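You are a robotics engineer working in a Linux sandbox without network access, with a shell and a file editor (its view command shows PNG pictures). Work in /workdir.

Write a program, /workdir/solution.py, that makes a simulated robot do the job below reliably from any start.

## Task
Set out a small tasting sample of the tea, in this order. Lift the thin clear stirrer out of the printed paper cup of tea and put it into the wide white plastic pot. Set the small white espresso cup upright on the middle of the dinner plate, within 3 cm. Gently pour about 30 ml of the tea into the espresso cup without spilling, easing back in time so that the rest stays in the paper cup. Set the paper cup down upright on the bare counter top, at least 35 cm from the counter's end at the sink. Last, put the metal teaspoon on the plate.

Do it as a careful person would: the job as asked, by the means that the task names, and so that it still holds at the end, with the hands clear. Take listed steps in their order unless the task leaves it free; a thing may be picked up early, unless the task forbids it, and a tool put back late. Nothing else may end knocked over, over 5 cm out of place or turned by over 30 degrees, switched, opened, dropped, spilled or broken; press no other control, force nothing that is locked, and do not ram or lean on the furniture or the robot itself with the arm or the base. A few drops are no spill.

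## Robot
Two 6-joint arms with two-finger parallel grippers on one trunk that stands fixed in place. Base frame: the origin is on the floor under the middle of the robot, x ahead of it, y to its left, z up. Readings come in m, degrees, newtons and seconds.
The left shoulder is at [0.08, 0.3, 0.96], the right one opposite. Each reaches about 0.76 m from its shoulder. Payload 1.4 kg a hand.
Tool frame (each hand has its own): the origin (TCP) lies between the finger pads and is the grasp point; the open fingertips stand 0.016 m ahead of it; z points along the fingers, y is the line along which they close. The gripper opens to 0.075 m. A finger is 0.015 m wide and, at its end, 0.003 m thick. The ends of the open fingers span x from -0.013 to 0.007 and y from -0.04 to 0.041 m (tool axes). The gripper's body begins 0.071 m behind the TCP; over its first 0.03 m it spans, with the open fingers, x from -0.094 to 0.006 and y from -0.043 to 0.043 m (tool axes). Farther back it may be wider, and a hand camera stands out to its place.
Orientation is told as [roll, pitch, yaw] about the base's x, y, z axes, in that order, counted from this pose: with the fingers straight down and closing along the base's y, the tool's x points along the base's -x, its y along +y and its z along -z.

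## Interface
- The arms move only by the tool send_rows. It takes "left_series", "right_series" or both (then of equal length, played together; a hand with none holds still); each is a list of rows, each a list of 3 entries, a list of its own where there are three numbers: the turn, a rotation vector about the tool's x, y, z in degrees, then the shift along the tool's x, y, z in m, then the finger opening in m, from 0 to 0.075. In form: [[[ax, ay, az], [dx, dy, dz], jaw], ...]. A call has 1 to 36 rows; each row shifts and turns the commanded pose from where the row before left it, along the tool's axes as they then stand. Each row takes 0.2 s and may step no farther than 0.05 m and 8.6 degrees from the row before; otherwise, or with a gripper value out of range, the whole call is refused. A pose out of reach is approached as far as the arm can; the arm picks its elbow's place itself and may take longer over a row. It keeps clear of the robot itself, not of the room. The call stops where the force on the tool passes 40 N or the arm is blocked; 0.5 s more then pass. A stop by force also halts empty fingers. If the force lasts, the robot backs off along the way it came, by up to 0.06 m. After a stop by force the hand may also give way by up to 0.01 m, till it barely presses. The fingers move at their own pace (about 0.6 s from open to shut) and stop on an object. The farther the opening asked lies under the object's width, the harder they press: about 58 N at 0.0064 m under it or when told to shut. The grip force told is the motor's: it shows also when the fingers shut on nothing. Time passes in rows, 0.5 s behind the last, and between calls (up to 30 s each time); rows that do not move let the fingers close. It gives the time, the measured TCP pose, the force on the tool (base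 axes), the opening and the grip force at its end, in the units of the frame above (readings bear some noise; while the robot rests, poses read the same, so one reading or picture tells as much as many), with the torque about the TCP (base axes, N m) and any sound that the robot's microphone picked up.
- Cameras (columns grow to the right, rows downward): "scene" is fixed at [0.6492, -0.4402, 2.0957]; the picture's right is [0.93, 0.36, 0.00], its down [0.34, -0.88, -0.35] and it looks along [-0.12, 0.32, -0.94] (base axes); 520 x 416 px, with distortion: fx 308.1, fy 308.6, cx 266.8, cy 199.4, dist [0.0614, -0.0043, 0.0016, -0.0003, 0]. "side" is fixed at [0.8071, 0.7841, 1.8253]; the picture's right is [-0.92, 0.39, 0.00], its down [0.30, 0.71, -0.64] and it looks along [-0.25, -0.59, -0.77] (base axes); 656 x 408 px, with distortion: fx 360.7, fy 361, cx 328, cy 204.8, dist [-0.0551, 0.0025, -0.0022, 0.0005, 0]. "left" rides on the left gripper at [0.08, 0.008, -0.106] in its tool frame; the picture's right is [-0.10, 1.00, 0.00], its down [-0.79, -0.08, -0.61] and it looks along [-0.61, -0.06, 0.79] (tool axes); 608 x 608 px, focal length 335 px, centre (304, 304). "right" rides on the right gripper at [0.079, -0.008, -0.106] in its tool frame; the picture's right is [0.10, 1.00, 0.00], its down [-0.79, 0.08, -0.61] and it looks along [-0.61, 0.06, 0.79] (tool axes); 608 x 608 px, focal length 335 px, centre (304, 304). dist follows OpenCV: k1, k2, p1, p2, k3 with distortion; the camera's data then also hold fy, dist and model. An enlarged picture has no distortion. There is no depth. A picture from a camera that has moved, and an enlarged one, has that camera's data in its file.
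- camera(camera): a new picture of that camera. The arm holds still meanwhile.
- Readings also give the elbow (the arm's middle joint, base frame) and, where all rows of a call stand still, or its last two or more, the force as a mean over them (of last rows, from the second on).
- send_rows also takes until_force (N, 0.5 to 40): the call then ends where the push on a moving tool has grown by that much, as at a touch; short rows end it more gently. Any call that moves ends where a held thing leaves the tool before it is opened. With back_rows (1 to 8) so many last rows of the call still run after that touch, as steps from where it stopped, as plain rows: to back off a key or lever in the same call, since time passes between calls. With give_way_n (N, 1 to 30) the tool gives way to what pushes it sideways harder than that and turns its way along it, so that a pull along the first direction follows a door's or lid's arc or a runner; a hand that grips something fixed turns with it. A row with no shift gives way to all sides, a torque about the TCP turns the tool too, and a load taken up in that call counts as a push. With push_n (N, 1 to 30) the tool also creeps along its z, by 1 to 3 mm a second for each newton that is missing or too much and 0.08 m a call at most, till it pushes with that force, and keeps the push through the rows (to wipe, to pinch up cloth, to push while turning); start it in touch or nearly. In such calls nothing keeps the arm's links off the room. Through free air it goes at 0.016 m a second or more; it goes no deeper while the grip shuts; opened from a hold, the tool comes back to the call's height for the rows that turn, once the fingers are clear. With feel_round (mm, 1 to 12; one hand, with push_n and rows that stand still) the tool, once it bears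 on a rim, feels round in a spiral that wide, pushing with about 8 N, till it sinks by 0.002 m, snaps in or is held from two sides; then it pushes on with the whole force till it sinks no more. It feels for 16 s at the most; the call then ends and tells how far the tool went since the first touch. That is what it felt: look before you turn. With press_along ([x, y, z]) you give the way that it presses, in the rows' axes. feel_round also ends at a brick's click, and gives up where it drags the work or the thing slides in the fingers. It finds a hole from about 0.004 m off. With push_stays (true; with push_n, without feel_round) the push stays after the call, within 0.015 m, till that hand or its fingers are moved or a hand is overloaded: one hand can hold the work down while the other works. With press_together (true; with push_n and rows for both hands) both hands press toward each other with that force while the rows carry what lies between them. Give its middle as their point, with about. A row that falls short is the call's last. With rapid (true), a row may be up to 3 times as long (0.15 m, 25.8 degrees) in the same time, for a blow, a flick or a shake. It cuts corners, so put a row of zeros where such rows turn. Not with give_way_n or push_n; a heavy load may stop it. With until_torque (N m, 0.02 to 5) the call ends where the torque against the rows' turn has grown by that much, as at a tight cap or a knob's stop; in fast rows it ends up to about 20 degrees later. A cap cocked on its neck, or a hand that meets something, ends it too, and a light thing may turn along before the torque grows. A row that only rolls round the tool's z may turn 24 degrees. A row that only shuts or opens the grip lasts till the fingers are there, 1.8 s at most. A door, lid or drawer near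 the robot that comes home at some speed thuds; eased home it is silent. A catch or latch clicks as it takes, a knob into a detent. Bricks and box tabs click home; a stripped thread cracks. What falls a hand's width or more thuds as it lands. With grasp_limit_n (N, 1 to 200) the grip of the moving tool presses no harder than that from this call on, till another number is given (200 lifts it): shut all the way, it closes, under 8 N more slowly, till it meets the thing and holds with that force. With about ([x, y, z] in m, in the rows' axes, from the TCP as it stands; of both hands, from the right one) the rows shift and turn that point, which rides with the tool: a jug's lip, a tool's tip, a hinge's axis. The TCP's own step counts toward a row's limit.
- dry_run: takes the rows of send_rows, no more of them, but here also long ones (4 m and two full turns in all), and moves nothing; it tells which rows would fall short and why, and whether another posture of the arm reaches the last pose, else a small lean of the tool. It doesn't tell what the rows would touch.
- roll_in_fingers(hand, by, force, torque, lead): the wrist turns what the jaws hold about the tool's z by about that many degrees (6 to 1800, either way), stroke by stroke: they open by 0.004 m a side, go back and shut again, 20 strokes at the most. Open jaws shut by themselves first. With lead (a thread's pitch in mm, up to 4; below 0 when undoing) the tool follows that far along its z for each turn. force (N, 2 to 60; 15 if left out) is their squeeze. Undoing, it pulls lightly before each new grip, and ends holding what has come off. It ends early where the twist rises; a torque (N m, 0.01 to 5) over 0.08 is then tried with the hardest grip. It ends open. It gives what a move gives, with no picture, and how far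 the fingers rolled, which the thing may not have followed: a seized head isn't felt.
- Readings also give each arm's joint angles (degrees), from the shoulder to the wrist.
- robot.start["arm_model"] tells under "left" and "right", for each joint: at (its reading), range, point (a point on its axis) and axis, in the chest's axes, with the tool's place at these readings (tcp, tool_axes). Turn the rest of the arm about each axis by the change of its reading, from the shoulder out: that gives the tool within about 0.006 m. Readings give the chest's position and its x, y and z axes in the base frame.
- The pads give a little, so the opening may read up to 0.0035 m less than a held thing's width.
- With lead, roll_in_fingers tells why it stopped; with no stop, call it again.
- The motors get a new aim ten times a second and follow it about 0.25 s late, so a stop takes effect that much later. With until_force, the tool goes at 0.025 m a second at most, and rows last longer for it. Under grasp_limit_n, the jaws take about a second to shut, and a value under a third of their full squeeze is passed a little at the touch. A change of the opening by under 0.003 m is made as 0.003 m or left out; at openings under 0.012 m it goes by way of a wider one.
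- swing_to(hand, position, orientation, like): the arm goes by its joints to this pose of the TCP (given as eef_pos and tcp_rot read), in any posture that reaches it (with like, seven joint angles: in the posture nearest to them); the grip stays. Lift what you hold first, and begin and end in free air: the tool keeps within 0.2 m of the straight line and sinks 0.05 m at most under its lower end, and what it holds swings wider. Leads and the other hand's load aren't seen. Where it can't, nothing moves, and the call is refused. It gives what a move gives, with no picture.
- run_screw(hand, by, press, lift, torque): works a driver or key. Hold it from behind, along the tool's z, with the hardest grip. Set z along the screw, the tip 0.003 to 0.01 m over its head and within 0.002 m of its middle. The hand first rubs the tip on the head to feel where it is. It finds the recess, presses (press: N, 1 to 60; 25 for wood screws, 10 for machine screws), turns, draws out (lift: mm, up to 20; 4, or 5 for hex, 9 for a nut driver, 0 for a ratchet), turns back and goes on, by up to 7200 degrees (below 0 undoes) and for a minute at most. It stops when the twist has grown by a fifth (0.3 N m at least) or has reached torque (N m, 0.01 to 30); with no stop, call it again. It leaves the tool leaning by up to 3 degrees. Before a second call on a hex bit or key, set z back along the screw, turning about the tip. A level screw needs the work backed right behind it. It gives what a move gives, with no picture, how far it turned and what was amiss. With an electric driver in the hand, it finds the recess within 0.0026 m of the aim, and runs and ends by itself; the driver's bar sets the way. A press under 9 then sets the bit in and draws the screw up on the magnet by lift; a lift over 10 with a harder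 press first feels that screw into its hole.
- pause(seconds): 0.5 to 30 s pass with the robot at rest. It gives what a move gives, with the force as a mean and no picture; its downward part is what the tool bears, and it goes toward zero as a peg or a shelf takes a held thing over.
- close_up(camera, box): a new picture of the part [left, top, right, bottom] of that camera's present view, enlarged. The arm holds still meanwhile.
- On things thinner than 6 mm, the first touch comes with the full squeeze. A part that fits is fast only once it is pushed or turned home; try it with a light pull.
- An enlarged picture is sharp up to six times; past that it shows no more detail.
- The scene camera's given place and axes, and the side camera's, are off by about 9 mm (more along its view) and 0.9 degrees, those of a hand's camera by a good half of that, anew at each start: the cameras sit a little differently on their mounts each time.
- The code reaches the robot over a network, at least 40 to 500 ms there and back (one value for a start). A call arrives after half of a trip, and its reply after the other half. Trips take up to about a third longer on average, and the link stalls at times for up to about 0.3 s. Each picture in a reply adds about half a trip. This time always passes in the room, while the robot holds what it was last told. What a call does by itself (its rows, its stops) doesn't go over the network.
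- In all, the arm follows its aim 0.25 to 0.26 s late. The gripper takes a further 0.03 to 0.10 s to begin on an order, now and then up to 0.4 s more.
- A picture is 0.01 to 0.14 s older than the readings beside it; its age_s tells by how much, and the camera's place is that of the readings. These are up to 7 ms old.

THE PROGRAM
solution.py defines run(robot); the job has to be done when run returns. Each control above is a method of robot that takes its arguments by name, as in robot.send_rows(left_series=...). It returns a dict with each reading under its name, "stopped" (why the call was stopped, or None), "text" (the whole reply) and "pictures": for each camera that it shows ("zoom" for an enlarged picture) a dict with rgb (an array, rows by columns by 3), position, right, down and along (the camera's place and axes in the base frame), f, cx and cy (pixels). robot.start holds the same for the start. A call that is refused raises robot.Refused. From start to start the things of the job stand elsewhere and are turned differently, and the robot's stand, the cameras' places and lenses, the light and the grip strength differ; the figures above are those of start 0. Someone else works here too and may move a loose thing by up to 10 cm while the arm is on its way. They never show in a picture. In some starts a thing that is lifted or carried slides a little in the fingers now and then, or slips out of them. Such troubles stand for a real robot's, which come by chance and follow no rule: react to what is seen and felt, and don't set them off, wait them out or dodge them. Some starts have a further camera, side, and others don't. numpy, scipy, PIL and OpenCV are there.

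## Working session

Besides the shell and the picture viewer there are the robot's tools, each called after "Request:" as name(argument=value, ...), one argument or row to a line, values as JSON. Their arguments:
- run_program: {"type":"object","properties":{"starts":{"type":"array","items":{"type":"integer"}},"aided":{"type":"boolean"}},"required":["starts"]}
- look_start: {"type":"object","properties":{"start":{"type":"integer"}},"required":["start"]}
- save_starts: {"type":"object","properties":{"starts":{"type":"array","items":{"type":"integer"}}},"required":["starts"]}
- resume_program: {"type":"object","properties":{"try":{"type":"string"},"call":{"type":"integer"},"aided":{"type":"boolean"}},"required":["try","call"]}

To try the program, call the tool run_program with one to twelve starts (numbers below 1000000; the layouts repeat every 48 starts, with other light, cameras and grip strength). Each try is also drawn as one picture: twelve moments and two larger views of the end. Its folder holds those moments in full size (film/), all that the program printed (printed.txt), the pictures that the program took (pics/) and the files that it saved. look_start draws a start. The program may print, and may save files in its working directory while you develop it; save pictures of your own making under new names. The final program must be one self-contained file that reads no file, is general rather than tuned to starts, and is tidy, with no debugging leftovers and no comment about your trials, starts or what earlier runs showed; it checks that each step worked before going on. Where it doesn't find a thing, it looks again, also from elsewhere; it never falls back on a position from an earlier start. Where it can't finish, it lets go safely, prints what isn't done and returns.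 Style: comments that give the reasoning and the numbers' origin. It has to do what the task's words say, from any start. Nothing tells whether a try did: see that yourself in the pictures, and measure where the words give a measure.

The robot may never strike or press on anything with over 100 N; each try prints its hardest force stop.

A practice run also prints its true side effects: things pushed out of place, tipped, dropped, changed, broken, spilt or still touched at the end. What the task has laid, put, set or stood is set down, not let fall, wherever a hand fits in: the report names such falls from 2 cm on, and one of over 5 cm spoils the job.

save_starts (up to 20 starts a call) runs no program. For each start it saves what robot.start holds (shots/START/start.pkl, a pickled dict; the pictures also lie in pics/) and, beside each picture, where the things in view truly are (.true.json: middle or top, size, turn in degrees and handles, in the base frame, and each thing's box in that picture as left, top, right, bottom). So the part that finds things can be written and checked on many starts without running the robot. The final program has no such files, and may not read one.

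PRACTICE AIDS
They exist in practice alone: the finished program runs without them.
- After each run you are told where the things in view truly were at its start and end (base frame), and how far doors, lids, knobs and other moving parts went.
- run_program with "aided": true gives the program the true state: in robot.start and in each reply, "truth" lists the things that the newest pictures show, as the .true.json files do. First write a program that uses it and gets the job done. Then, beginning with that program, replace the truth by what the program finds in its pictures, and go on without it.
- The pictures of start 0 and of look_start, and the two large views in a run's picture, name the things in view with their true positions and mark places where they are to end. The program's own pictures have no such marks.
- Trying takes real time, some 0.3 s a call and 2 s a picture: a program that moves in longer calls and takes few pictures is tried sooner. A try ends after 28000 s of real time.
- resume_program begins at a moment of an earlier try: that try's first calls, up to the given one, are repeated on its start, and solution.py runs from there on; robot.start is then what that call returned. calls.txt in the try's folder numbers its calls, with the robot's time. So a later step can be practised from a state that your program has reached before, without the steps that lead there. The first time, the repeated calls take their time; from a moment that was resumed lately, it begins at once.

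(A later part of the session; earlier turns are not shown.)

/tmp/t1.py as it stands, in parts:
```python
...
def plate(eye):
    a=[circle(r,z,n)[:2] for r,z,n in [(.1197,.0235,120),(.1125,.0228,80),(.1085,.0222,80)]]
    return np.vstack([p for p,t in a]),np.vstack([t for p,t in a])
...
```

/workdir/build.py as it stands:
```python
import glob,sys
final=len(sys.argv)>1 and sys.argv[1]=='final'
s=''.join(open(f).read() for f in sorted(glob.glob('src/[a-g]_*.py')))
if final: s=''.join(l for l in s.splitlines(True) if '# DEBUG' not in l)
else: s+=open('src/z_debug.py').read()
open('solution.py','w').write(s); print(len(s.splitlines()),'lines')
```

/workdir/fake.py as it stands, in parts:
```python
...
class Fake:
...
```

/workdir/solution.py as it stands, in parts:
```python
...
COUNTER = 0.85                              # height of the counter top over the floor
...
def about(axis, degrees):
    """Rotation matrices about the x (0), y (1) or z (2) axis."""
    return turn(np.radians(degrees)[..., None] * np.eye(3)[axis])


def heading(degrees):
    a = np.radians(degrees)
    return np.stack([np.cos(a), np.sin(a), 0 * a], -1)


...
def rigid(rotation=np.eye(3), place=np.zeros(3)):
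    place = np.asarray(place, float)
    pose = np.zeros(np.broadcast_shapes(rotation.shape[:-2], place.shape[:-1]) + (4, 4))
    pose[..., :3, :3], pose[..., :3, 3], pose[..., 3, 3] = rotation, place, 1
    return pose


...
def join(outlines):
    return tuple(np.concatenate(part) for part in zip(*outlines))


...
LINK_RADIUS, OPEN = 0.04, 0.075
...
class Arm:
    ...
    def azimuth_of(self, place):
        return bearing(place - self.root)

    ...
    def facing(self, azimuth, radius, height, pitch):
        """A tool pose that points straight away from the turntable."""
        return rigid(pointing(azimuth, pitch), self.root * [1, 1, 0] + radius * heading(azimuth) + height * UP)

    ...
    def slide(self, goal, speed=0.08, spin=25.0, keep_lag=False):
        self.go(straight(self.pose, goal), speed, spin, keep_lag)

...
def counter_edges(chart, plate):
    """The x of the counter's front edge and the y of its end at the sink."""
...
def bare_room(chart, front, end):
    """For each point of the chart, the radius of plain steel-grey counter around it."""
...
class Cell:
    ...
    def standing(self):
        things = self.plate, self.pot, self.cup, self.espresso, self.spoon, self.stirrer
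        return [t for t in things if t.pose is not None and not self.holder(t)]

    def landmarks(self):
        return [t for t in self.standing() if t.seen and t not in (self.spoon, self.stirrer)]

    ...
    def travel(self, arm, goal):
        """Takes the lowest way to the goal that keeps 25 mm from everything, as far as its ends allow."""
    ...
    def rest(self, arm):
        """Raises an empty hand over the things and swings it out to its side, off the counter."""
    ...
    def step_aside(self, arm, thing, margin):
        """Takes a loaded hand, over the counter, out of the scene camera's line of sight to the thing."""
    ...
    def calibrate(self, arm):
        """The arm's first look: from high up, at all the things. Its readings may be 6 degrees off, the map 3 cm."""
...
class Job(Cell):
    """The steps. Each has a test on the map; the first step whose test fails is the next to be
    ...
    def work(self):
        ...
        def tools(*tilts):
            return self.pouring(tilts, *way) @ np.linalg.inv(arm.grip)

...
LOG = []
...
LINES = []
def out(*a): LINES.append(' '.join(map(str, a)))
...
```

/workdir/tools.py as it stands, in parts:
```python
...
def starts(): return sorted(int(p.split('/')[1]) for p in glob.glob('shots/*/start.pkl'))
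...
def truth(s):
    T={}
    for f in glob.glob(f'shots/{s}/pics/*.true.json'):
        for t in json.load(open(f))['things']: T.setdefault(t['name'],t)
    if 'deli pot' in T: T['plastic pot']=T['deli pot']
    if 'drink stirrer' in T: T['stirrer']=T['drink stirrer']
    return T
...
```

```bash
cd /workdir && cat src/f_job.py src/z_debug.py
```

```text
# ---------------------------------------------------------------------------- the job
SAMPLE = 30.0     # millilitres
RISE = 0.04       # things travel this high: over the plate's 24 mm border, and no higher


class Job(Cell):
    """The steps. Each has a test on the map; the first step whose test fails is the next to be
    done, and the map is renewed after every attempt. So a slip or a moved thing just leads to
    another attempt from the state that is then seen."""

    def __init__(self, robot):
        super().__init__(robot)
        self.tea = None       # millilitres in the paper cup
        self.sample = 0.0     # and in the espresso cup
        self.steps = [
            ("put the stirrer into the pot", lambda: self.stirrer.vessel is self.pot, self.move_stirrer),
            ("set the espresso cup on the plate", lambda: self.on_plate(self.espresso, 0.02), self.move_espresso),
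            ("pour the sample", lambda: self.sample > SAMPLE - 4, self.pour),
            ("set the paper cup down", self.cup_is_away, self.move_cup),
            ("put the teaspoon on the plate", lambda: self.on_plate(self.spoon, 0.09), self.move_spoon)]

    def on_plate(self, thing, within):
        return (thing.seen and self.plate.seen and not self.holder(thing)
                and np.linalg.norm((thing.place - self.plate.place)[:2]) < within)

    def cup_is_away(self):
        return (self.cup.seen and not self.holder(self.cup) and not self.on_plate(self.cup, 0.14)
                and self.cup.place[1] - self.cup.radius > self.end + 0.35)

    def undone(self):
        return [(name, action) for name, done, action in self.steps if not done()]

    def work(self):
        self.first_survey()
        attempts = {}
        while self.undone():
            name, action = self.undone()[0]
            attempts[name] = attempts.get(name, 0) + 1
            if attempts[name] > 5:
                raise Trouble(f"five attempts to {name} have failed")
            self.stage = name  # DEBUG
            try:
                action()
            except Trouble as trouble:
                print(f"While trying to {name}: {trouble}.")
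                self.recover()
            self.survey()

    # -- keeping the map

    def first_survey(self):
        for arm in self.arms:
            self.rest(arm)
        self.locate([self.plate])
        self.need(self.plate)
        self.overhead.gauge(self.plate, self.plate.view)
        self.front, self.end = counter_edges(self.overhead.chart(), self.plate)
        self.survey()
        self.calibrate(self.arms[0])

    def survey(self):
        """Clears the scene camera's view and looks at everything; with a load in hand, only at where it is to go."""
        loaded = next((arm for arm in self.arms if arm.load is not None), None)
        for arm in self.arms:
            if arm is not loaded:
                self.rest(arm)
        if loaded is None:
            self.locate([self.plate, self.pot, self.cup, self.espresso, self.spoon])
            chart = self.overhead.chart()
            room = bare_room(chart, self.front, self.end)
            self.bare = np.dstack([chart.ground[..., :2], room])[::8, ::8].reshape(-1, 3)
            self.find_stirrer()
            level = tea_level(self.cup.view, self.cup) if self.cup.seen else None
            self.tea = self.cup.holds(level) if level else self.tea
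        else:
            goal = self.pot if loaded.load is self.stirrer else self.plate
            self.step_aside(loaded, goal, 0.03)
            self.locate([goal] + [self.espresso] * (loaded.load in (self.cup, self.spoon)))
        if self.espresso.seen and not self.holder(self.espresso):
            level = tea_level(self.espresso.view, self.espresso)
            self.sample = self.espresso.holds(level) if level else 0.0
        self.note("map", None, None, None, None, None, None)  # DEBUG

    def find_stirrer(self):
        self.stirrer.pose, self.stirrer.vessel, best = None, None, 0.3
        for vessel in [v for v in (self.cup, self.pot) if v.seen]:
            pose, match = leaning_stirrer(vessel.view, vessel)
            self.note("stirrer", None, vessel.view, (carry(pose, self.stirrer.hull), None), vessel, match, pose)  # DEBUG
            if match > best:
                self.stirrer.pose, self.stirrer.vessel, best = pose, vessel, match
        self.stirrer.seen = self.stirrer.pose is not None

    @staticmethod
    def need(*things):
        for thing in things:
            if not thing.seen:
                raise Trouble(f"the {thing.name} is nowhere to be seen")

    def aim(self, arm, thing, *neighbours):
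        """Looks through the hand: at the grip, at the thing that the hand is to meet, and at what stands next to it."""
        view = arm.picture()
        if isinstance(arm.load, Vessel):
            arm.check_grip(view)
        if thing is not None and not arm.sight(view, thing, self.landmarks()):
            raise Trouble(f"the {thing.name} is no longer where it was")
        for other in neighbours:
            if arm.misses(view, other, self.landmarks()):
                raise Trouble(f"the {other.name} is no longer where it was")

    # -- taking and setting down

    def take(self, thing, arm, grasp, grip, rise):
        """Looks from above, from close by and from the grasp itself, for the thing may be moved meanwhile."""
        if arm is None:
            raise Trouble(f"neither arm can reach the {thing.name} and take it on")
        landmark = thing.vessel if thing is self.stirrer else thing
        self.calibrate(arm)
        arm.jaw, ready = thing.opening, backed(grasp, *thing.approach)
        self.travel(arm, self.vantage(arm, ready, 0.04, 0.03 if thing is self.stirrer else 0.06))
        self.aim(arm, landmark)
        arm.slide(ready)
        self.aim(arm, landmark)
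        arm.settle(ready, 0.005, 1)
        arm.exit = thing.approach
        if thing is self.spoon:
            arm.touch_down(grasp)
        else:
            arm.slide(grasp, 0.06)
            self.aim(arm, landmark)
            arm.settle(grasp, 0.0025, 2)
        arm.set_jaw(thing.shut, grasp_limit_n=thing.squeeze)
        # The thing stays as it stood, but for being centred between the pads.
        arm.load, arm.grip = thing, np.linalg.inv(arm.pose) @ grasp @ grip
        arm.grip[1, 3] = grip[1, 3]
        if not arm.holding():
            raise Trouble(f"the fingers have missed the {thing.name}")
        arm.slide(shifted(arm.pose, rise * UP), 0.06)
        arm.exit = None
        if isinstance(thing, Vessel):
            self.aim(arm, None)

    def put(self, arm, poses, costs, rise, landmark=None, *neighbours):
        """Sets the load down at the best of the poses, feeling for the surface, and lets go."""
        thing = arm.load

        def best_tool():
            cost = self.placing(thing, poses, costs, rise)(arm, arm.grip[None])[:, 0]
            if not np.isfinite(cost).any():
                raise Trouble(f"the {thing.name} cannot be set down as it is held")
            return poses[cost.argmin()] @ np.linalg.inv(arm.grip)

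        if landmark is not None:
            self.travel(arm, self.vantage(arm, best_tool(), 0.12 if thing is self.stirrer else 0.07, rise + 0.01))
            self.aim(arm, landmark, *neighbours)
        self.travel(arm, shifted(best_tool(), rise * UP))
        if thing is not self.stirrer:   # from over the pot, the camera looks past it
            self.aim(arm, landmark, *neighbours)
        tool = best_tool()
        arm.settle(shifted(tool, rise * UP), 0.005, 2)
        if thing is self.stirrer:   # too light to be felt
            arm.slide(tool, 0.06)
            arm.settle(tool, 0.003, 2)
        else:
            arm.touch_down(tool)
        held = arm.pose @ arm.grip
        thing.pose = held if thing is self.stirrer else rigid(about(2, bearing(held[:3, 0])), held[:3, 3])
        arm.exit = thing.approach
        self.release(arm)

    def release(self, arm):
        if arm.load is not None:
            opening, arm.load, arm.grip = arm.load.opening, None, None
            arm.set_jaw(opening)
        if arm.exit:
            way, arm.exit = arm.exit, None
            arm.slide(backed(arm.pose, *way), 0.06)

    def recover(self):
        """After trouble, a hand keeps a load that it still feels; an empty one opens and backs out."""
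        for arm in self.arms:
            if arm.load is None or not arm.holding():
                self.release(arm)
            else:
                arm.exit = None
                arm.slide(shifted(arm.pose, 0.03 * UP), 0.05)

    def park_load(self, keep=None):
        """Sets down on bare counter whatever a hand holds, other than `keep`."""
        for arm in [arm for arm in self.arms if arm.load not in (None, keep)]:
            if arm.load is self.stirrer:
                self.put(arm, *self.stirrer_poses(), self.pot.height + 0.012)
            elif arm.load is self.cup:
                self.put(arm, *self.cup_poses(arm), RISE)
            else:
                spots, crowded = self.bare_spots(0.06)
                k, angle = combinations(np.arange(0, len(spots), 3), np.arange(0, 360, 20))
                self.put(arm, rigid(about(2, angle), spots[k.astype(int)]), crowded[k.astype(int)], RISE)

    def move(self, thing, poses, costs, *landmarks):
        """Takes a thing from the counter to one of the poses. Where no one grasp suits both ends,
        it is set down halfway, to be taken anew in the next attempt."""
        self.need(thing, *landmarks)
        self.park_load(keep=thing)
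        weigh, arm = self.placing(thing, poses, costs, RISE), self.holder(thing)
        if arm is None:
            cost, *plan = self.best_grasp(thing, weigh, RISE)
            if cost > 2.5:
                halfway = self.stopovers(thing, weigh, RISE)
                if len(halfway[0]):
                    detour, *first_leg = self.best_grasp(thing, self.placing(thing, *halfway, RISE), RISE)
                    if detour < cost + 0.5:
                        plan, (poses, costs), landmarks = first_leg, halfway, ()
            self.note("plan", plan[0], None, None, thing, cost, plan[1])  # DEBUG
            self.take(thing, *plan, RISE)
        elif not np.isfinite(weigh(arm, arm.grip[None])).any():
            self.park_load()
            return
        self.put(self.holder(thing), poses, costs, RISE, *landmarks)

    # -- the five steps

    def stirrer_poses(self):
        """Its foot 4 mm over the pot's floor and off to one side, slanting, so that it has little way to the rim."""
        lean, slant, spin = combinations(np.arange(0, 360, 15), [25, 35, 45], np.arange(-120, 121, 15))
        foot = self.pot.place + (self.pot.floor + 0.004) * UP - 0.018 * heading(lean)
        return rigid(about(2, lean) @ about(1, slant) @ about(2, spin), foot), (45 - slant) / 80

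    def move_stirrer(self):
        self.need(self.pot, self.stirrer)
        self.park_load(keep=self.stirrer)
        poses, over_pot = self.stirrer_poses(), self.pot.height + 0.012
        if not self.holder(self.stirrer):
            over_cup = self.cup.height + 0.012
            cost, *plan = self.best_grasp(self.stirrer, self.placing(self.stirrer, *poses, over_pot), over_cup)
            self.note("plan", plan[0], None, None, self.stirrer, cost, plan[1])  # DEBUG
            self.take(self.stirrer, *plan, over_cup)
        self.put(self.holder(self.stirrer), *poses, over_pot, self.pot)

    def move_espresso(self):
        """To the plate's middle, or at full stretch up to 12 mm short of it."""
        angle, short = combinations(np.arange(0, 360, 6), [0, 0.006, 0.012])
        toward_robot = unit(self.plate.place * [-1, 0, 0])
        places = self.plate.place + self.plate.floor * UP + short[:, None] * toward_robot
        self.move(self.espresso, rigid(about(2, angle), places), 40 * short, self.plate)

    def pouring(self, tilt, toward, lip):
        """The paper cup's pose when tilted that way, over the point of its rim that lies `lip` degrees from its x.

        From 45 degrees on the lip is 4 mm short of the espresso cup's axis, and just so high that
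        the wall passes 9 mm over the near rim. Upright, the cup waits beside it at travelling height.
        """
        cup, tilt = self.cup, np.asarray(tilt, float)
        taper = np.degrees(np.arctan2(*(cup.profile[1] - cup.profile[0])))
        low = self.espresso.height + 0.009 + (self.espresso.radius - 0.004) / np.tan(np.radians(np.maximum(tilt, 45) + taper))
        waiting = np.clip(1 - tilt / 45, 0, 1)
        height, short = low + waiting * (RISE + cup.height - self.plate.floor - low), 0.004 + 0.05 * waiting
        axes = about(2, toward) @ about(1, tilt) @ about(2, -lip)
        spout = self.espresso.place + height[..., None] * UP - short[..., None] * heading(toward)
        return rigid(axes, spout - (axes @ (cup.radius * heading(lip) + cup.height * UP)[..., None])[..., 0])

    def pour(self):
        """Tilts to the angle at which the cup holds the wanted amount less, waits, and eases back.
        The survey then reads the level in the espresso cup; a short sample is topped up."""
        cup = self.cup
        self.need(self.plate, self.espresso, cup)
        self.park_load(keep=cup)
        tea = self.tea or cup.holds(0.75 * cup.height)   # unseen, take it for well filled and go by top-ups
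        onset, final = cup.tilt_that_leaves(tea), cup.tilt_that_leaves(max(tea - SAMPLE + self.sample, 5))
        # The stream misses the lower finger by 20 mm at 65 degrees from straight ahead; nearer
        # the front needs steeper fingers, which reach less far.
        toward, lip = combinations(np.arange(0, 360, 7.5), np.outer([1, -1], [55, 60, 65, 70, 75, 80]).ravel())
        poses = self.pouring(np.array([0, onset / 2, onset - 7, final + 2]), toward[:, None], lip[:, None])

        def weigh(arm, grips):
            tools = poses[:, None] @ np.linalg.inv(grips)[:, None]
            return self.strain(arm, tools, cup.shut, cup, grips[:, None], cup) + ((np.abs(lip[:, None]) - 55) / 28) ** 2

        if not self.holder(cup):
            cost, *plan = self.best_grasp(cup, weigh, RISE)
            self.note("plan", plan[0], None, None, cup, cost, plan[1])  # DEBUG
            self.take(cup, *plan, RISE)
        arm = self.holder(cup)
        cost = weigh(arm, arm.grip[None])[:, 0]
        if not np.isfinite(cost).any():
            self.park_load()
            raise Trouble("the paper cup cannot be tilted as it is held")
        way = toward[cost.argmin()], lip[cost.argmin()]

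        def tools(*tilts):
            return self.pouring(tilts, *way) @ np.linalg.inv(arm.grip)

        def tilt_now():
            return tilt_of(arm.pose @ arm.grip)

        def tip(to, spin):
            arm.go(np.concatenate([arm.pose[None], tools(*np.linspace(tilt_now(), to, 6)[1:])]), 0.08, spin, spin < 5)

        self.note("pour", arm, None, None, cup, (tea, onset, final, *way, cost.min()), None)  # DEBUG
        self.travel(arm, tools(0)[0])
        self.aim(arm, self.plate, self.espresso)
        try:
            tip(onset - 7, 14)
            self.aim(arm, self.plate, self.espresso)
            arm.settle(tools(onset - 7)[0], 0.003, 2)
            # Each degree is worth 4 ml and cannot be taken back, so the last ones follow a fresh look.
            for to in (onset + 1, final - 1.5, final, final):
                if to - tilt_now() > 0.35:
                    tip(to, 2.5)
                    self.aim(arm, self.plate)
                    self.tea = min(tea, cup.holds(cup.height, tilt_now()))
                    self.note("tilt", arm, None, None, cup, (to, tilt_now(), self.tea), None)  # DEBUG
            self.call("pause", seconds=2.0)   # the last drops
        finally:
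            if arm.holding():
                tip(min(tilt_now(), onset - 10), 10)
                tip(0, 18)

    def cup_poses(self, arm):
        """On bare counter with its whole rim 40 cm from the end, out of the way of the spoon's trip."""
        spots, crowded = self.bare_spots(0.045)
        far = spots[:, 1] - self.cup.radius > self.end + 0.39
        spots, costs = spots[far], crowded[far] + np.linalg.norm(spots[far] - arm.pose[:3, 3], axis=1)
        lane = self.plate.place - np.arange(0.1, 0.35, 0.05)[:, None] * heading(arm.azimuth_of(self.plate.place))
        lane = np.vstack([lane] + [self.spoon.place] * self.spoon.seen)
        costs += 8 * np.maximum(0.16 - np.linalg.norm(spots[:, None] - lane, axis=-1).min(1), 0)
        k, aside = combinations(np.arange(len(spots)), [-25, 0, 25])
        k = k.astype(int)
        return rigid(about(2, arm.azimuth_of(spots[k]) + aside), spots[k]), costs[k]

    def move_cup(self):
        self.need(self.cup)
        self.park_load(keep=self.cup)
        if not self.holder(self.cup):
            def weigh(arm, grips):
                return self.placing(self.cup, *self.cup_poses(arm), RISE)(arm, grips)

            self.take(self.cup, *self.best_grasp(self.cup, weigh, RISE)[1:], RISE)
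        self.park_load()

    def move_spoon(self):
        """Beside the espresso cup, wholly inside the plate's edge, with its ends on the slope of the border."""
        angle, beside, along = combinations(np.arange(0, 360, 7.5), [-0.07, -0.062, -0.055, 0.055, 0.062, 0.07],
                                            [-0.015, 0, 0.015])
        poses = rigid(about(2, angle), self.plate.place + beside[:, None] * heading(angle + 90) + along[:, None] * heading(angle))
        hulls = carry(poses, self.spoon.hull)
        poses = shifted(poses, (self.plate.surface(hulls) - hulls[..., 2]).max(1)[:, None] * UP)
        out = np.linalg.norm((hulls - self.plate.place)[..., :2], axis=-1).max(1)
        posts = np.array(self.espresso.posts())
        gap = (np.linalg.norm(hulls[:, :, None, :2] - posts[:, :2], axis=-1) - posts[:, 2]).min((1, 2))
        fits = (gap > 0.008) & (out < self.plate.radius - 0.005)
        costs = np.exp(-gap / 0.008) + 15 * (out - 0.09)
        self.move(self.spoon, poses[fits], costs[fits], self.plate, self.espresso)


def run(robot):
    job = Job(robot)
    try:
        job.work()
    except (Trouble, robot.Refused) as trouble:
        print(f"Giving up: {trouble}.")
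        for wind_up in (job.recover, job.park_load, job.survey):
            try:
                wind_up()
            except (Trouble, robot.Refused) as trouble:
                print(f"While letting go: {trouble}.")
    for name, _ in job.undone():
        print(f"Not done: {name}.")
    if not job.undone():
        print(f"All done; the sample reads {job.sample:.0f} ml.")


import pickle, time, traceback
_call = Cell.call
LOG = []
T0 = time.time()
def call(s, name, **kw):
    r = _call(s, name, **kw)
    tag = getattr(s, 'stage', 'start')
    LOG.append((name, {k: v for k, v in kw.items() if 'series' not in k}, {k: v for k, v in r.items() if k != 'text'} if name != 'send_rows' else {'text': r['text']}, {k: v for k, v in s.readings.items() if k not in ('pictures', 'text')}, tag))
    if name == 'send_rows':
        h = 'right' if 'right_series' in kw else 'left'; a = s.arms[h == 'left']
        out('%d t=%.1f' % (len(LOG) - 1, r['time_s']), h[0], len(kw[h + '_series']), a.pose[:3, 3].round(4), r[h + '_tcp_rot'], 'F', r[h + '_contact_force'], 'w', r[h + '_gripper_width'], r[h + '_gripper_force'],
            *[l for l in r['text'].split('\n') if l and not l.startswith(('left_', 'right_', 'chest', 'time')) and 'joints allow' not in l], r['stopped'] or '')
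    return r
LINES = []
def out(*a): LINES.append(' '.join(map(str, a)))
def both(*a): out(*a); _print(*a)
_print = print
print = both
def note(s, kind, arm, view, outline, thing, share, T):
    n = len(LOG) - 1
    if view is not None and outline is not None:
        im = view.rgb[:, :, ::-1].astype(np.uint8).copy(); im[view.clear < .5] //= 2
        for u in view.project(outline[0]): cv2.circle(im, (int(u[0] * 16), int(u[1] * 16)), 12, (0, 255, 0), -1, cv2.LINE_AA, 4)
        cv2.imwrite('dbg_%03d_%s_%s.jpg' % (n, kind, thing.name.split()[0]), im)
    if kind == 'sight':
        r = arm.reading(); out('  %d sight' % n, thing.name, round(share, 2), 'offset', ((T[:3, 3] - r[:3, 3]) * 1000).round(1), 'twist', np.degrees(rotvec_of(r[:3, :3].T @ T[:3, :3])).round(1))
    elif kind == 'grip': out('  %d grip' % n, thing.name, round(share, 2), (T[:3, 3] * 1000).round(1), np.degrees(rotvec_of(T[:3, :3])).round(1))
    elif kind in ('examine', 'peak'):
        out('  %d' % n, kind, thing.name, round(float(share), 2), T[:3, 3].round(4), bearing(T[:3, 0]).round())
        if kind == 'peak' and thing.name == 'teaspoon': cv2.imwrite('chart_%03d.png' % n, view.rgb[:, :, ::-1])
    elif kind == 'stirrer': out('  %d stirrer in' % n, thing.name, round(float(share), 2), 'lean', bearing(T[:3, 2]).round(), tilt_of(T).round())
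    elif kind == 'plan':
        if T is not None: out('  plan', thing.name, arm.side, round(share, 2), 'az', bearing(T[:3, 2]).round(), 'pitch', (tilt_of(T) - 90).round())
    elif kind == 'map': out('  map tea', s.tea and round(s.tea, 1), 'sample', round(s.sample, 1), 'handle', s.espresso.pose is not None and bearing(s.espresso.pose[:3, 0]).round(), 'front/end %.3f %.3f' % (s.front, s.end), 'real %.0f' % (time.time() - T0))
    else: out('  ' + kind, np.round(share, 2))
Cell.call, Cell.note = call, note
_run = run
def run(robot):
    try: _run(robot)
    except Exception: both(traceback.format_exc())
    finally:
        open('trace.txt', 'w').write('\n'.join(LINES) + '\n')
        for e in LOG:
            for p in e[2].get('pictures', {}).values(): p['rgb'] = cv2.imencode('.png', p['rgb'])[1]
        pickle.dump(LOG, open('log.pkl', 'wb'))
```

```bash
cd /workdir && cat tools.py fake.py
```

```text
import pickle, json, glob, os, numpy as np, cv2
def starts(): return sorted(int(p.split('/')[1]) for p in glob.glob('shots/*/start.pkl'))
def load(s): return pickle.load(open(f'shots/{s}/start.pkl','rb'))
def truth(s):
    T={}
    for f in glob.glob(f'shots/{s}/pics/*.true.json'):
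        for t in json.load(open(f))['things']: T.setdefault(t['name'],t)
    if 'deli pot' in T: T['plastic pot']=T['deli pot']
    if 'drink stirrer' in T: T['stirrer']=T['drink stirrer']
    return T
def montage(ims,out,cols=3,w=None,labels=None):
    ims=[cv2.imread(i) if isinstance(i,str) else i for i in ims]
    ims=[cv2.cvtColor(i,cv2.COLOR_GRAY2BGR) if i.ndim==2 else i for i in ims]
    if w: ims=[cv2.resize(i,(w,int(i.shape[0]*w/i.shape[1])),interpolation=cv2.INTER_AREA if i.shape[1]>w else cv2.INTER_CUBIC) for i in ims]
    H=max(i.shape[0] for i in ims);W=max(i.shape[1] for i in ims)
    rows=(len(ims)+cols-1)//cols; M=np.zeros((rows*H,cols*W,3),np.uint8)
    for k,i in enumerate(ims):
        i=np.ascontiguousarray(i).copy()
        if labels: cv2.putText(i,str(labels[k]),(3,16),0,.55,(0,255,0),2)
        M[k//cols*H:k//cols*H+i.shape[0],k%cols*W:k%cols*W+i.shape[1]]=i
    cv2.imwrite(out,M)
from scipy.spatial.transform import Rotation as Rot
R0=np.diag([-1.,1,-1])
def pose(r,h): return np.array(r[h+'_eef_pos']), Rot.from_euler('xyz',r[h+'_tcp_rot'],degrees=True).as_matrix()@R0
def project(p,X):
    X=np.atleast_2d(X)-p['position']; x=X@p['right']; y=X@p['down']; z=X@p['along']; x=x/z;y=y/z
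    if 'dist' in p:
        k1,k2,p1,p2,k3=p['dist']; r2=x*x+y*y; k=1+k1*r2+k2*r2**2+k3*r2**3
        x,y=x*k+2*p1*x*y+p2*(r2+2*x*x), y*k+p1*(r2+2*y*y)+2*p2*x*y
    return np.c_[p['f']*x+p['cx'],p.get('fy',p['f'])*y+p['cy']]
def circ(c,r,z,n=72):
    a=np.linspace(0,2*np.pi,n,endpoint=False); return np.c_[c[0]+r*np.cos(a),c[1]+r*np.sin(a),np.full(n,z)]
def dots(im,uv,col=(0,255,0),r=1):
    for u in uv:
        if np.all(np.abs(u)<5000): cv2.circle(im,(int(round(u[0]*16)),int(round(u[1]*16))),int(r*16),col,-1,cv2.LINE_AA,4)
"""kinematic stand-in for the robot: catches exceptions and infeasible poses without pictures"""
import numpy as np, copy
from tools import *
class Fake:
    class Refused(Exception): pass
    def __init__(s,start):
        s.start=load(start); s.r={k:v for k,v in s.start.items() if k!='pictures'}; s.r['text']=''; s.rows=0; s.calls=0
    def send_rows(s,**kw):
        for h in ('left','right'):
            if h+'_series' not in kw: continue
            p,R=pose(s.r,h); rows=kw[h+'_series']; assert 1<=len(rows)<=36
            for a,d,j in rows:
                if np.linalg.norm(a)>8.6 or np.linalg.norm(d)>.05 or not 0<=j<=.075: raise s.Refused(str((a,d,j)))
                p=p+R@d; R=R@Rot.from_rotvec(a,degrees=True).as_matrix()
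            s.r=dict(s.r); s.r[h+'_eef_pos']=p.round(5).tolist(); s.r[h+'_tcp_rot']=Rot.from_matrix(R@R0).as_euler('xyz',degrees=True).round(3).tolist(); s.r[h+'_gripper_width']=j
        s.r['time_s']+=.2*len(rows)+.8; s.calls+=1
        return s.r
    def pause(s,seconds): return s.r
    def camera(s,camera): return {'pictures':{camera:s.start['pictures'][camera]},'stopped':None,'text':''}
    def close_up(s,camera,box): return {'pictures':{'zoom':s.start['pictures'][camera]},'stopped':None,'text':''}
```

```bash
cd /workdir && python -c "
from tools import *
import json
for k,v in truth(1).items(): print(k, {a:b for a,b in v.items() if a not in ('name','box')})
"
cat > dry.py <<'EOF'
"""dry run of the job's planning on a kinematic fake, with the truth in place of the pictures"""
import sys, time, traceback, numpy as np, importlib
import tools, fake
import solution as S
from solution import *
S.print=lambda *a: S.out(*a)
def dry(start, verbose=False):
    S.LINES.clear(); S.LOG.clear()
    T=tools.truth(start); rb=fake.Fake(start); job=S.Job(rb)
    def pos(n): t=T[n]; return np.array(t.get('centre',t.get('top')))
    cup=pos('paper cup'); 
    ey=T['espresso cup']['yaw']
    job.plate.pose=rigid(place=[*pos('dinner plate')[:2],.85]); job.pot.pose=rigid(place=[*pos('plastic pot')[:2],.85]); job.cup.pose=rigid(place=[*cup[:2],.85])
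    job.espresso.pose=rigid(about(2,ey),[*(pos('espresso cup')-.01*heading(ey))[:2],.85])
    if 'teaspoon' in T: job.spoon.pose=rigid(about(2,T['teaspoon']['yaw']),[*pos('teaspoon')[:2],.85])
    else: return 'nospoon'
    job.stirrer.pose=rigid(about(2,-38.)@about(1,28.),job.cup.place+[0,0,.005]-.02*heading(-38.)); job.stirrer.vessel=job.cup
    for t in job.standing(): t.seen=True
    job.tea=75.
    chart=job.overhead.chart(); job.front,job.end=counter_edges(chart,job.plate)
    room=bare_room(chart,job.front,job.end); job.bare=np.dstack([chart.ground[...,:2],room])[::8,::8].reshape(-1,3)
    job.locate=lambda things:None
    job.aim=lambda *a:None
    def find():
        if np.linalg.norm((job.stirrer.place-job.pot.place)[:2])<.04: job.stirrer.vessel=job.pot
    def survey():
        loaded=next((a for a in job.arms if a.load is not None),None)
        for a in job.arms:
            if a is not loaded: job.rest(a)
        if loaded is None: find()
        else: job.step_aside(loaded,job.pot if loaded.load is job.stirrer else job.plate,.03)
        job.sample=75-job.tea
    job.survey=survey
    def cal(arm):
        if arm.usual: return
        middle=np.mean([t.place for t in job.landmarks()],axis=0); arm.jaw=OPEN
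        job.travel(arm,arm.facing(arm.azimuth_of(middle),.36,COUNTER+.25,48)); arm.usual=arm.offset,arm.twist
    job.calibrate=cal
    def first():
        for a in job.arms: job.rest(a)
        job.calibrate(job.arms[0])
    job.first_survey=first
    for a in job.arms:
        a.holding=lambda a=a:a.load is not None
        a.touch_down=lambda goal,a=a:a.slide(goal,.04)
    t0=time.time(); res='ok'
    try: job.work()
    except Exception as e: res=traceback.format_exc() if not isinstance(e,Trouble) else str(e)
    info=[l.strip() for l in S.LINES if l.startswith(('  plan','While','  pour'))]
    if verbose: print('\n'.join(S.LINES))
    return '%s | sim %.0f s, %d calls, cpu %.0f s\n     '%(res,rb.r['time_s'],rb.calls,time.time()-t0)+'\n     '.join(info)
print=S._print
if __name__=='__main__':
    ss=[int(a) for a in sys.argv[1:]]
    for s in ss or [s for s in tools.starts() if s<48]: print(s,dry(s,len(ss)==1),flush=True)
EOF
python build.py && python dry.py 1
```

```text
drink stirrer {'centre': [0.559, -0.505, 0.907], 'size': [0.006, 0.002, 0.115], 'yaw': -92.0, 'tilt': 28, 'foot_top_z': [0.855, 0.959]}
deli pot {'centre': [0.702, -0.611, 0.881], 'size': [0.092, 0.088, 0.061], 'yaw': 152.0, 'tilt': 0, 'foot_top_z': [0.85, 0.911]}
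espresso cup {'centre': [0.454, -0.311, 0.878], 'size': [0.082, 0.062, 0.055], 'yaw': -116.0, 'tilt': 0, 'foot_top_z': [0.85, 0.905]}
dinner plate {'centre': [0.678, -0.253, 0.862], 'size': [0.24, 0.24, 0.024], 'yaw': -90.0, 'tilt': 0, 'foot_top_z': [0.85, 0.874]}
paper cup {'centre': [0.55, -0.498, 0.894], 'size': [0.071, 0.068, 0.088], 'yaw': -90.0, 'tilt': 0, 'foot_top_z': [0.85, 0.938]}
cooled counter top {'top': [0.71, 0.55, 0.85], 'size': [1.84, 0.78], 'yaw': -90.0}
teaspoon {'centre': [0.391, -0.509, 0.857], 'size': [0.14, 0.029, 0.014], 'yaw': 152.0, 'tilt': 0, 'foot_top_z': [0.85, 0.864], 'handles': [[0.408, -0.518, 0.857]]}
ham pack {'centre': [0.43, 0.15, 0.855], 'size': [0.2, 0.175, 0.011], 'yaw': -90.0, 'tilt': 0, 'foot_top_z': [0.85, 0.861]}
cooled counter defrost button {'centre': [0.322, -0.541, 0.678], 'handles': [[0.319, -0.541, 0.678]], 'moves': 'slides', 'axis': [1.0, 0.0, 0.0], 'now': -0.0, 'shut_open': [0.0, 0.004]}
cooled counter standby button {'centre': [0.322, -0.541, 0.663], 'handles': [[0.319, -0.541, 0.663]], 'moves': 'slides', 'axis': [1.0, 0.0, 0.0], 'now': -0.0, 'shut_open': [0.0, 0.004]}
mince portion {'centre': [0.66, 0.27, 0.889], 'size': [0.06, 0.06, 0.042], 'yaw': 56.0, 'tilt': 0, 'foot_top_z': [0.868, 0.91]}
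prep board {'centre': [0.71, 0.37, 0.859], 'size': [0.34, 0.25, 0.018], 'yaw': -88.0, 'tilt': 0, 'foot_top_z': [0.85, 0.868]}
plastic pot {'centre': [0.702, -0.611, 0.881], 'size': [0.092, 0.088, 0.061], 'yaw': 152.0, 'tilt': 0, 'foot_top_z': [0.85, 0.911]}
stirrer {'centre': [0.559, -0.505, 0.907], 'size': [0.006, 0.002, 0.115], 'yaw': -92.0, 'tilt': 28, 'foot_top_z': [0.855, 0.959]}
1663 lines
1 t=1.8 r 5 [ 0.1865 -0.6231  0.97  ] [0.4, 0.1, -0.2] F [0.6, 0.0, -0.7] w 0.075 0.0 
2 t=5.0 r 12 [ 0.173  -0.6101  1.08  ] [0.0, -25.0, -70.0] F [0.6, 0.0, -0.7] w 0.075 0.0 
3 t=6.8 l 5 [0.3863 0.298  0.97  ] [-0.4, 0.2, -0.6] F [-0.7, 0.4, 0.1] w 0.075 0.1 
4 t=10.2 l 13 [0.173  0.6101 1.08  ] [-0.0, -25.0, 70.0] F [-0.7, 0.4, 0.1] w 0.075 0.1 
5 t=13.2 r 11 [ 0.412 -0.376  1.1  ] [-0.0, -42.0, -12.19] F [0.6, 0.0, -0.7] w 0.075 0.0 
  plan stirrer right 0.74 az -38.0 pitch 35.0
6 t=15.2 r 6 [ 0.5016 -0.4602  1.0139] [0.0, -55.0, -38.0] F [0.6, 0.0, -0.7] w 0.03 0.0 
7 t=17.2 r 6 [ 0.5331 -0.4848  0.9839] [0.0, -55.0, -38.0] F [0.6, 0.0, -0.7] w 0.03 0.0 
8 t=19.4 r 7 [ 0.5725 -0.5156  0.9539] [0.0, -55.0, -38.0] F [0.6, 0.0, -0.7] w 0.03 0.0 
9 t=20.4 r 1 [ 0.5725 -0.5156  0.9539] [0.0, -55.0, -38.0] F [0.6, 0.0, -0.7] w 0.0 0.0 
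10 t=23.4 r 11 [ 0.5725 -0.5156  1.0543] [0.0, -55.0, -38.0] F [0.6, 0.0, -0.7] w 0.0 0.0 
11 t=27.0 r 14 [ 0.5941 -0.5503  1.019 ] [-68.589, -42.807, 65.767] F [0.6, 0.0, -0.7] w 0.0 0.0 
12 t=29.0 r 6 [ 0.714  -0.5529  1.009 ] [-68.589, -42.807, 65.767] F [0.6, 0.0, -0.7] w 0.0 0.0 
13 t=31.6 r 9 [ 0.714  -0.5529  0.9355] [-68.589, -42.807, 65.767] F [0.6, 0.0, -0.7] w 0.0 0.0 
14 t=32.6 r 1 [ 0.714  -0.5529  0.9355] [-68.589, -42.807, 65.767] F [0.6, 0.0, -0.7] w 0.03 0.0 
15 t=34.8 r 7 [ 0.6641 -0.5518  0.9655] [-68.589, -42.807, 65.767] F [0.6, 0.0, -0.7] w 0.03 0.0 
16 t=36.4 r 4 [ 0.6541 -0.5516  1.    ] [-68.589, -42.807, 65.767] F [0.6, 0.0, -0.7] w 0.03 0.0 
17 t=40.6 r 17 [ 0.173  -0.6101  1.08  ] [0.0, -25.0, -70.0] F [0.6, 0.0, -0.7] w 0.075 0.0 
  plan espresso cup right 0.5 az 46.0 pitch 43.0
18 t=45.0 r 18 [ 0.3966 -0.366   0.985 ] [0.0, -47.0, 46.0] F [0.6, 0.0, -0.7] w 0.075 0.0 
19 t=47.2 r 7 [ 0.4244 -0.3373  0.925 ] [-0.0, -47.0, 46.0] F [0.6, 0.0, -0.7] w 0.075 0.0 
20 t=49.4 r 7 [ 0.4556 -0.3049  0.89  ] [-0.0, -47.0, 46.0] F [0.6, 0.0, -0.7] w 0.075 0.0 
21 t=50.4 r 1 [ 0.4556 -0.3049  0.89  ] [-0.0, -47.0, 46.0] F [0.6, 0.0, -0.7] w 0.0 0.0 
22 t=52.4 r 6 [ 0.4556 -0.3049  0.93  ] [0.0, -47.0, 46.0] F [0.6, 0.0, -0.7] w 0.0 0.0 
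23 t=55.4 r 11 [ 0.6044 -0.2607  0.945 ] [-0.0, -47.0, 6.0] F [0.6, 0.0, -0.7] w 0.0 0.0 
24 t=57.2 r 5 [ 0.674  -0.2534  0.935 ] [-0.0, -47.0, 6.0] F [0.6, 0.0, -0.7] w 0.0 0.0 
25 t=59.6 r 8 [ 0.674  -0.2534  0.895 ] [-0.0, -47.0, 6.0] F [0.6, 0.0, -0.7] w 0.0 0.0 
26 t=60.6 r 1 [ 0.674  -0.2534  0.895 ] [-0.0, -47.0, 6.0] F [0.6, 0.0, -0.7] w 0.075 0.0 
27 t=62.8 r 7 [ 0.6293 -0.2581  0.93  ] [0.0, -47.0, 6.0] F [0.6, 0.0, -0.7] w 0.075 0.0 
28 t=64.6 r 5 [ 0.6193 -0.2592  1.    ] [-0.0, -47.0, 6.0] F [0.6, 0.0, -0.7] w 0.075 0.0 
29 t=69.0 r 18 [ 0.173  -0.6101  1.08  ] [0.0, -25.0, -70.0] F [0.6, 0.0, -0.7] w 0.075 0.0 
  plan paper cup right 0.64 az -22.0 pitch 30.0
30 t=72.0 r 11 [ 0.4474 -0.4555  0.972 ] [0.0, -60.0, -22.5] F [0.6, 0.0, -0.7] w 0.075 0.0 
31 t=74.2 r 7 [ 0.4844 -0.4708  0.912 ] [0.0, -60.0, -22.5] F [0.6, 0.0, -0.7] w 0.075 0.0 
32 t=76.6 r 8 [ 0.5445 -0.4957  0.902 ] [0.0, -60.0, -22.5] F [0.6, 0.0, -0.7] w 0.075 0.0 
33 t=77.6 r 1 [ 0.5445 -0.4957  0.902 ] [0.0, -60.0, -22.5] F [0.6, 0.0, -0.7] w 0.056 0.0 
34 t=79.6 r 6 [ 0.5445 -0.4957  0.942 ] [0.0, -60.0, -22.5] F [0.6, 0.0, -0.7] w 0.056 0.0 
  pour [ 75.    57.26  64.8  285.   -55.     0.56]
35 t=84.6 r 21 [ 0.6494 -0.1652  0.942 ] [0.0, -60.0, -20.0] F [0.6, 0.0, -0.7] w 0.056 0.0 
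36 t=89.4 r 20 [ 0.6586 -0.1997  0.9427] [41.916, -19.46, -49.253] F [0.6, 0.0, -0.7] w 0.056 0.0 
37 t=93.8 r 18 [ 0.659  -0.2011  0.9451] [45.462, -12.223, -50.224] F [0.6, 0.0, -0.7] w 0.056 0.0 
  tilt [58.26 58.26 70.89]
38 t=97.2 r 13 [ 0.6594 -0.2024  0.9468] [47.592, -7.638, -50.591] F [0.6, 0.0, -0.7] w 0.056 0.0 
  tilt [63.3  63.3  50.67]
39 t=99.0 r 5 [ 0.6595 -0.2029  0.9473] [48.215, -6.272, -50.667] F [0.6, 0.0, -0.7] w 0.056 0.0 
  tilt [64.8  64.8  44.99]
41 t=102.0 r 11 [ 0.6586 -0.1995  0.942 ] [40.51, -22.156, -48.753] F [0.6, 0.0, -0.7] w 0.056 0.0 
42 t=106.0 r 16 [ 0.6494 -0.1652  0.942 ] [0.002, -60.0, -20.001] F [0.6, 0.0, -0.7] w 0.056 0.0 
43 t=109.0 r 11 [ 0.4707 -0.0827  0.952 ] [0.004, -60.0, -5.002] F [0.6, 0.0, -0.7] w 0.056 0.0 
44 t=111.6 r 9 [ 0.5147 -0.0628  0.942 ] [0.002, -60.001, 27.557] F [0.6, 0.0, -0.7] w 0.056 0.0 
45 t=114.0 r 8 [ 0.5147 -0.0628  0.902 ] [0.002, -60.001, 27.557] F [0.6, 0.0, -0.7] w 0.056 0.0 
46 t=115.0 r 1 [ 0.5147 -0.0628  0.902 ] [0.002, -60.001, 27.557] F [0.6, 0.0, -0.7] w 0.075 0.0 
47 t=117.4 r 8 [ 0.4571 -0.0929  0.912 ] [0.004, -60.002, 27.556] F [0.6, 0.0, -0.7] w 0.075 0.0 
48 t=119.2 r 5 [ 0.4482 -0.0975  1.    ] [0.006, -60.003, 27.555] F [0.6, 0.0, -0.7] w 0.075 0.0 
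49 t=123.8 r 19 [ 0.173  -0.6101  1.08  ] [0.001, -24.999, -70.0] F [0.6, 0.0, -0.7] w 0.075 0.0 
  plan teaspoon right 0.56 az -28.0 pitch 45.0
50 t=126.4 r 9 [ 0.3421 -0.483   0.9663] [0.002, -45.0, -28.001] F [0.6, 0.0, -0.7] w 0.028 0.0 
51 t=128.6 r 7 [ 0.3775 -0.5018  0.9063] [0.002, -45.0, -28.001] F [0.6, 0.0, -0.7] w 0.028 0.0 
52 t=131.0 r 8 [ 0.3863 -0.5065  0.8663] [0.002, -45.0, -28.001] F [0.6, 0.0, -0.7] w 0.028 0.0 
53 t=132.0 r 1 [ 0.3863 -0.5065  0.8663] [0.002, -45.0, -28.001] F [0.6, 0.0, -0.7] w 0.0 0.0 
54 t=134.0 r 6 [ 0.3863 -0.5065  0.9063] [0.004, -45.0, -28.002] F [0.6, 0.0, -0.7] w 0.0 0.0 
55 t=137.6 r 14 [ 0.5816 -0.2172  0.9326] [0.003, -45.001, 22.499] F [0.6, 0.0, -0.7] w 0.0 0.0 
56 t=139.2 r 4 [ 0.6463 -0.1904  0.9226] [0.003, -45.001, 22.499] F [0.6, 0.0, -0.7] w 0.0 0.0 
57 t=141.6 r 8 [ 0.6463 -0.1904  0.8826] [0.003, -45.001, 22.499] F [0.6, 0.0, -0.7] w 0.0 0.0 
58 t=142.6 r 1 [ 0.6463 -0.1904  0.8826] [0.003, -45.001, 22.499] F [0.6, 0.0, -0.7] w 0.028 0.0 
59 t=144.6 r 6 [ 0.6371 -0.1942  0.9226] [0.004, -45.002, 22.499] F [0.6, 0.0, -0.7] w 0.028 0.0 
60 t=146.4 r 5 [ 0.6279 -0.1981  1.    ] [0.005, -45.003, 22.499] F [0.6, 0.0, -0.7] w 0.028 0.0 
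61 t=151.2 r 20 [ 0.173  -0.6101  1.08  ] [0.001, -24.999, -70.0] F [0.6, 0.0, -0.7] w 0.075 0.0 
1 ok | sim 151 s, 60 calls, cpu 11 s
     plan stirrer right 0.74 az -38.0 pitch 35.0
     plan espresso cup right 0.5 az 46.0 pitch 43.0
     plan paper cup right 0.64 az -22.0 pitch 30.0
     pour [ 75.    57.26  64.8  285.   -55.     0.56]
     plan teaspoon right 0.56 az -28.0 pitch 45.0
```

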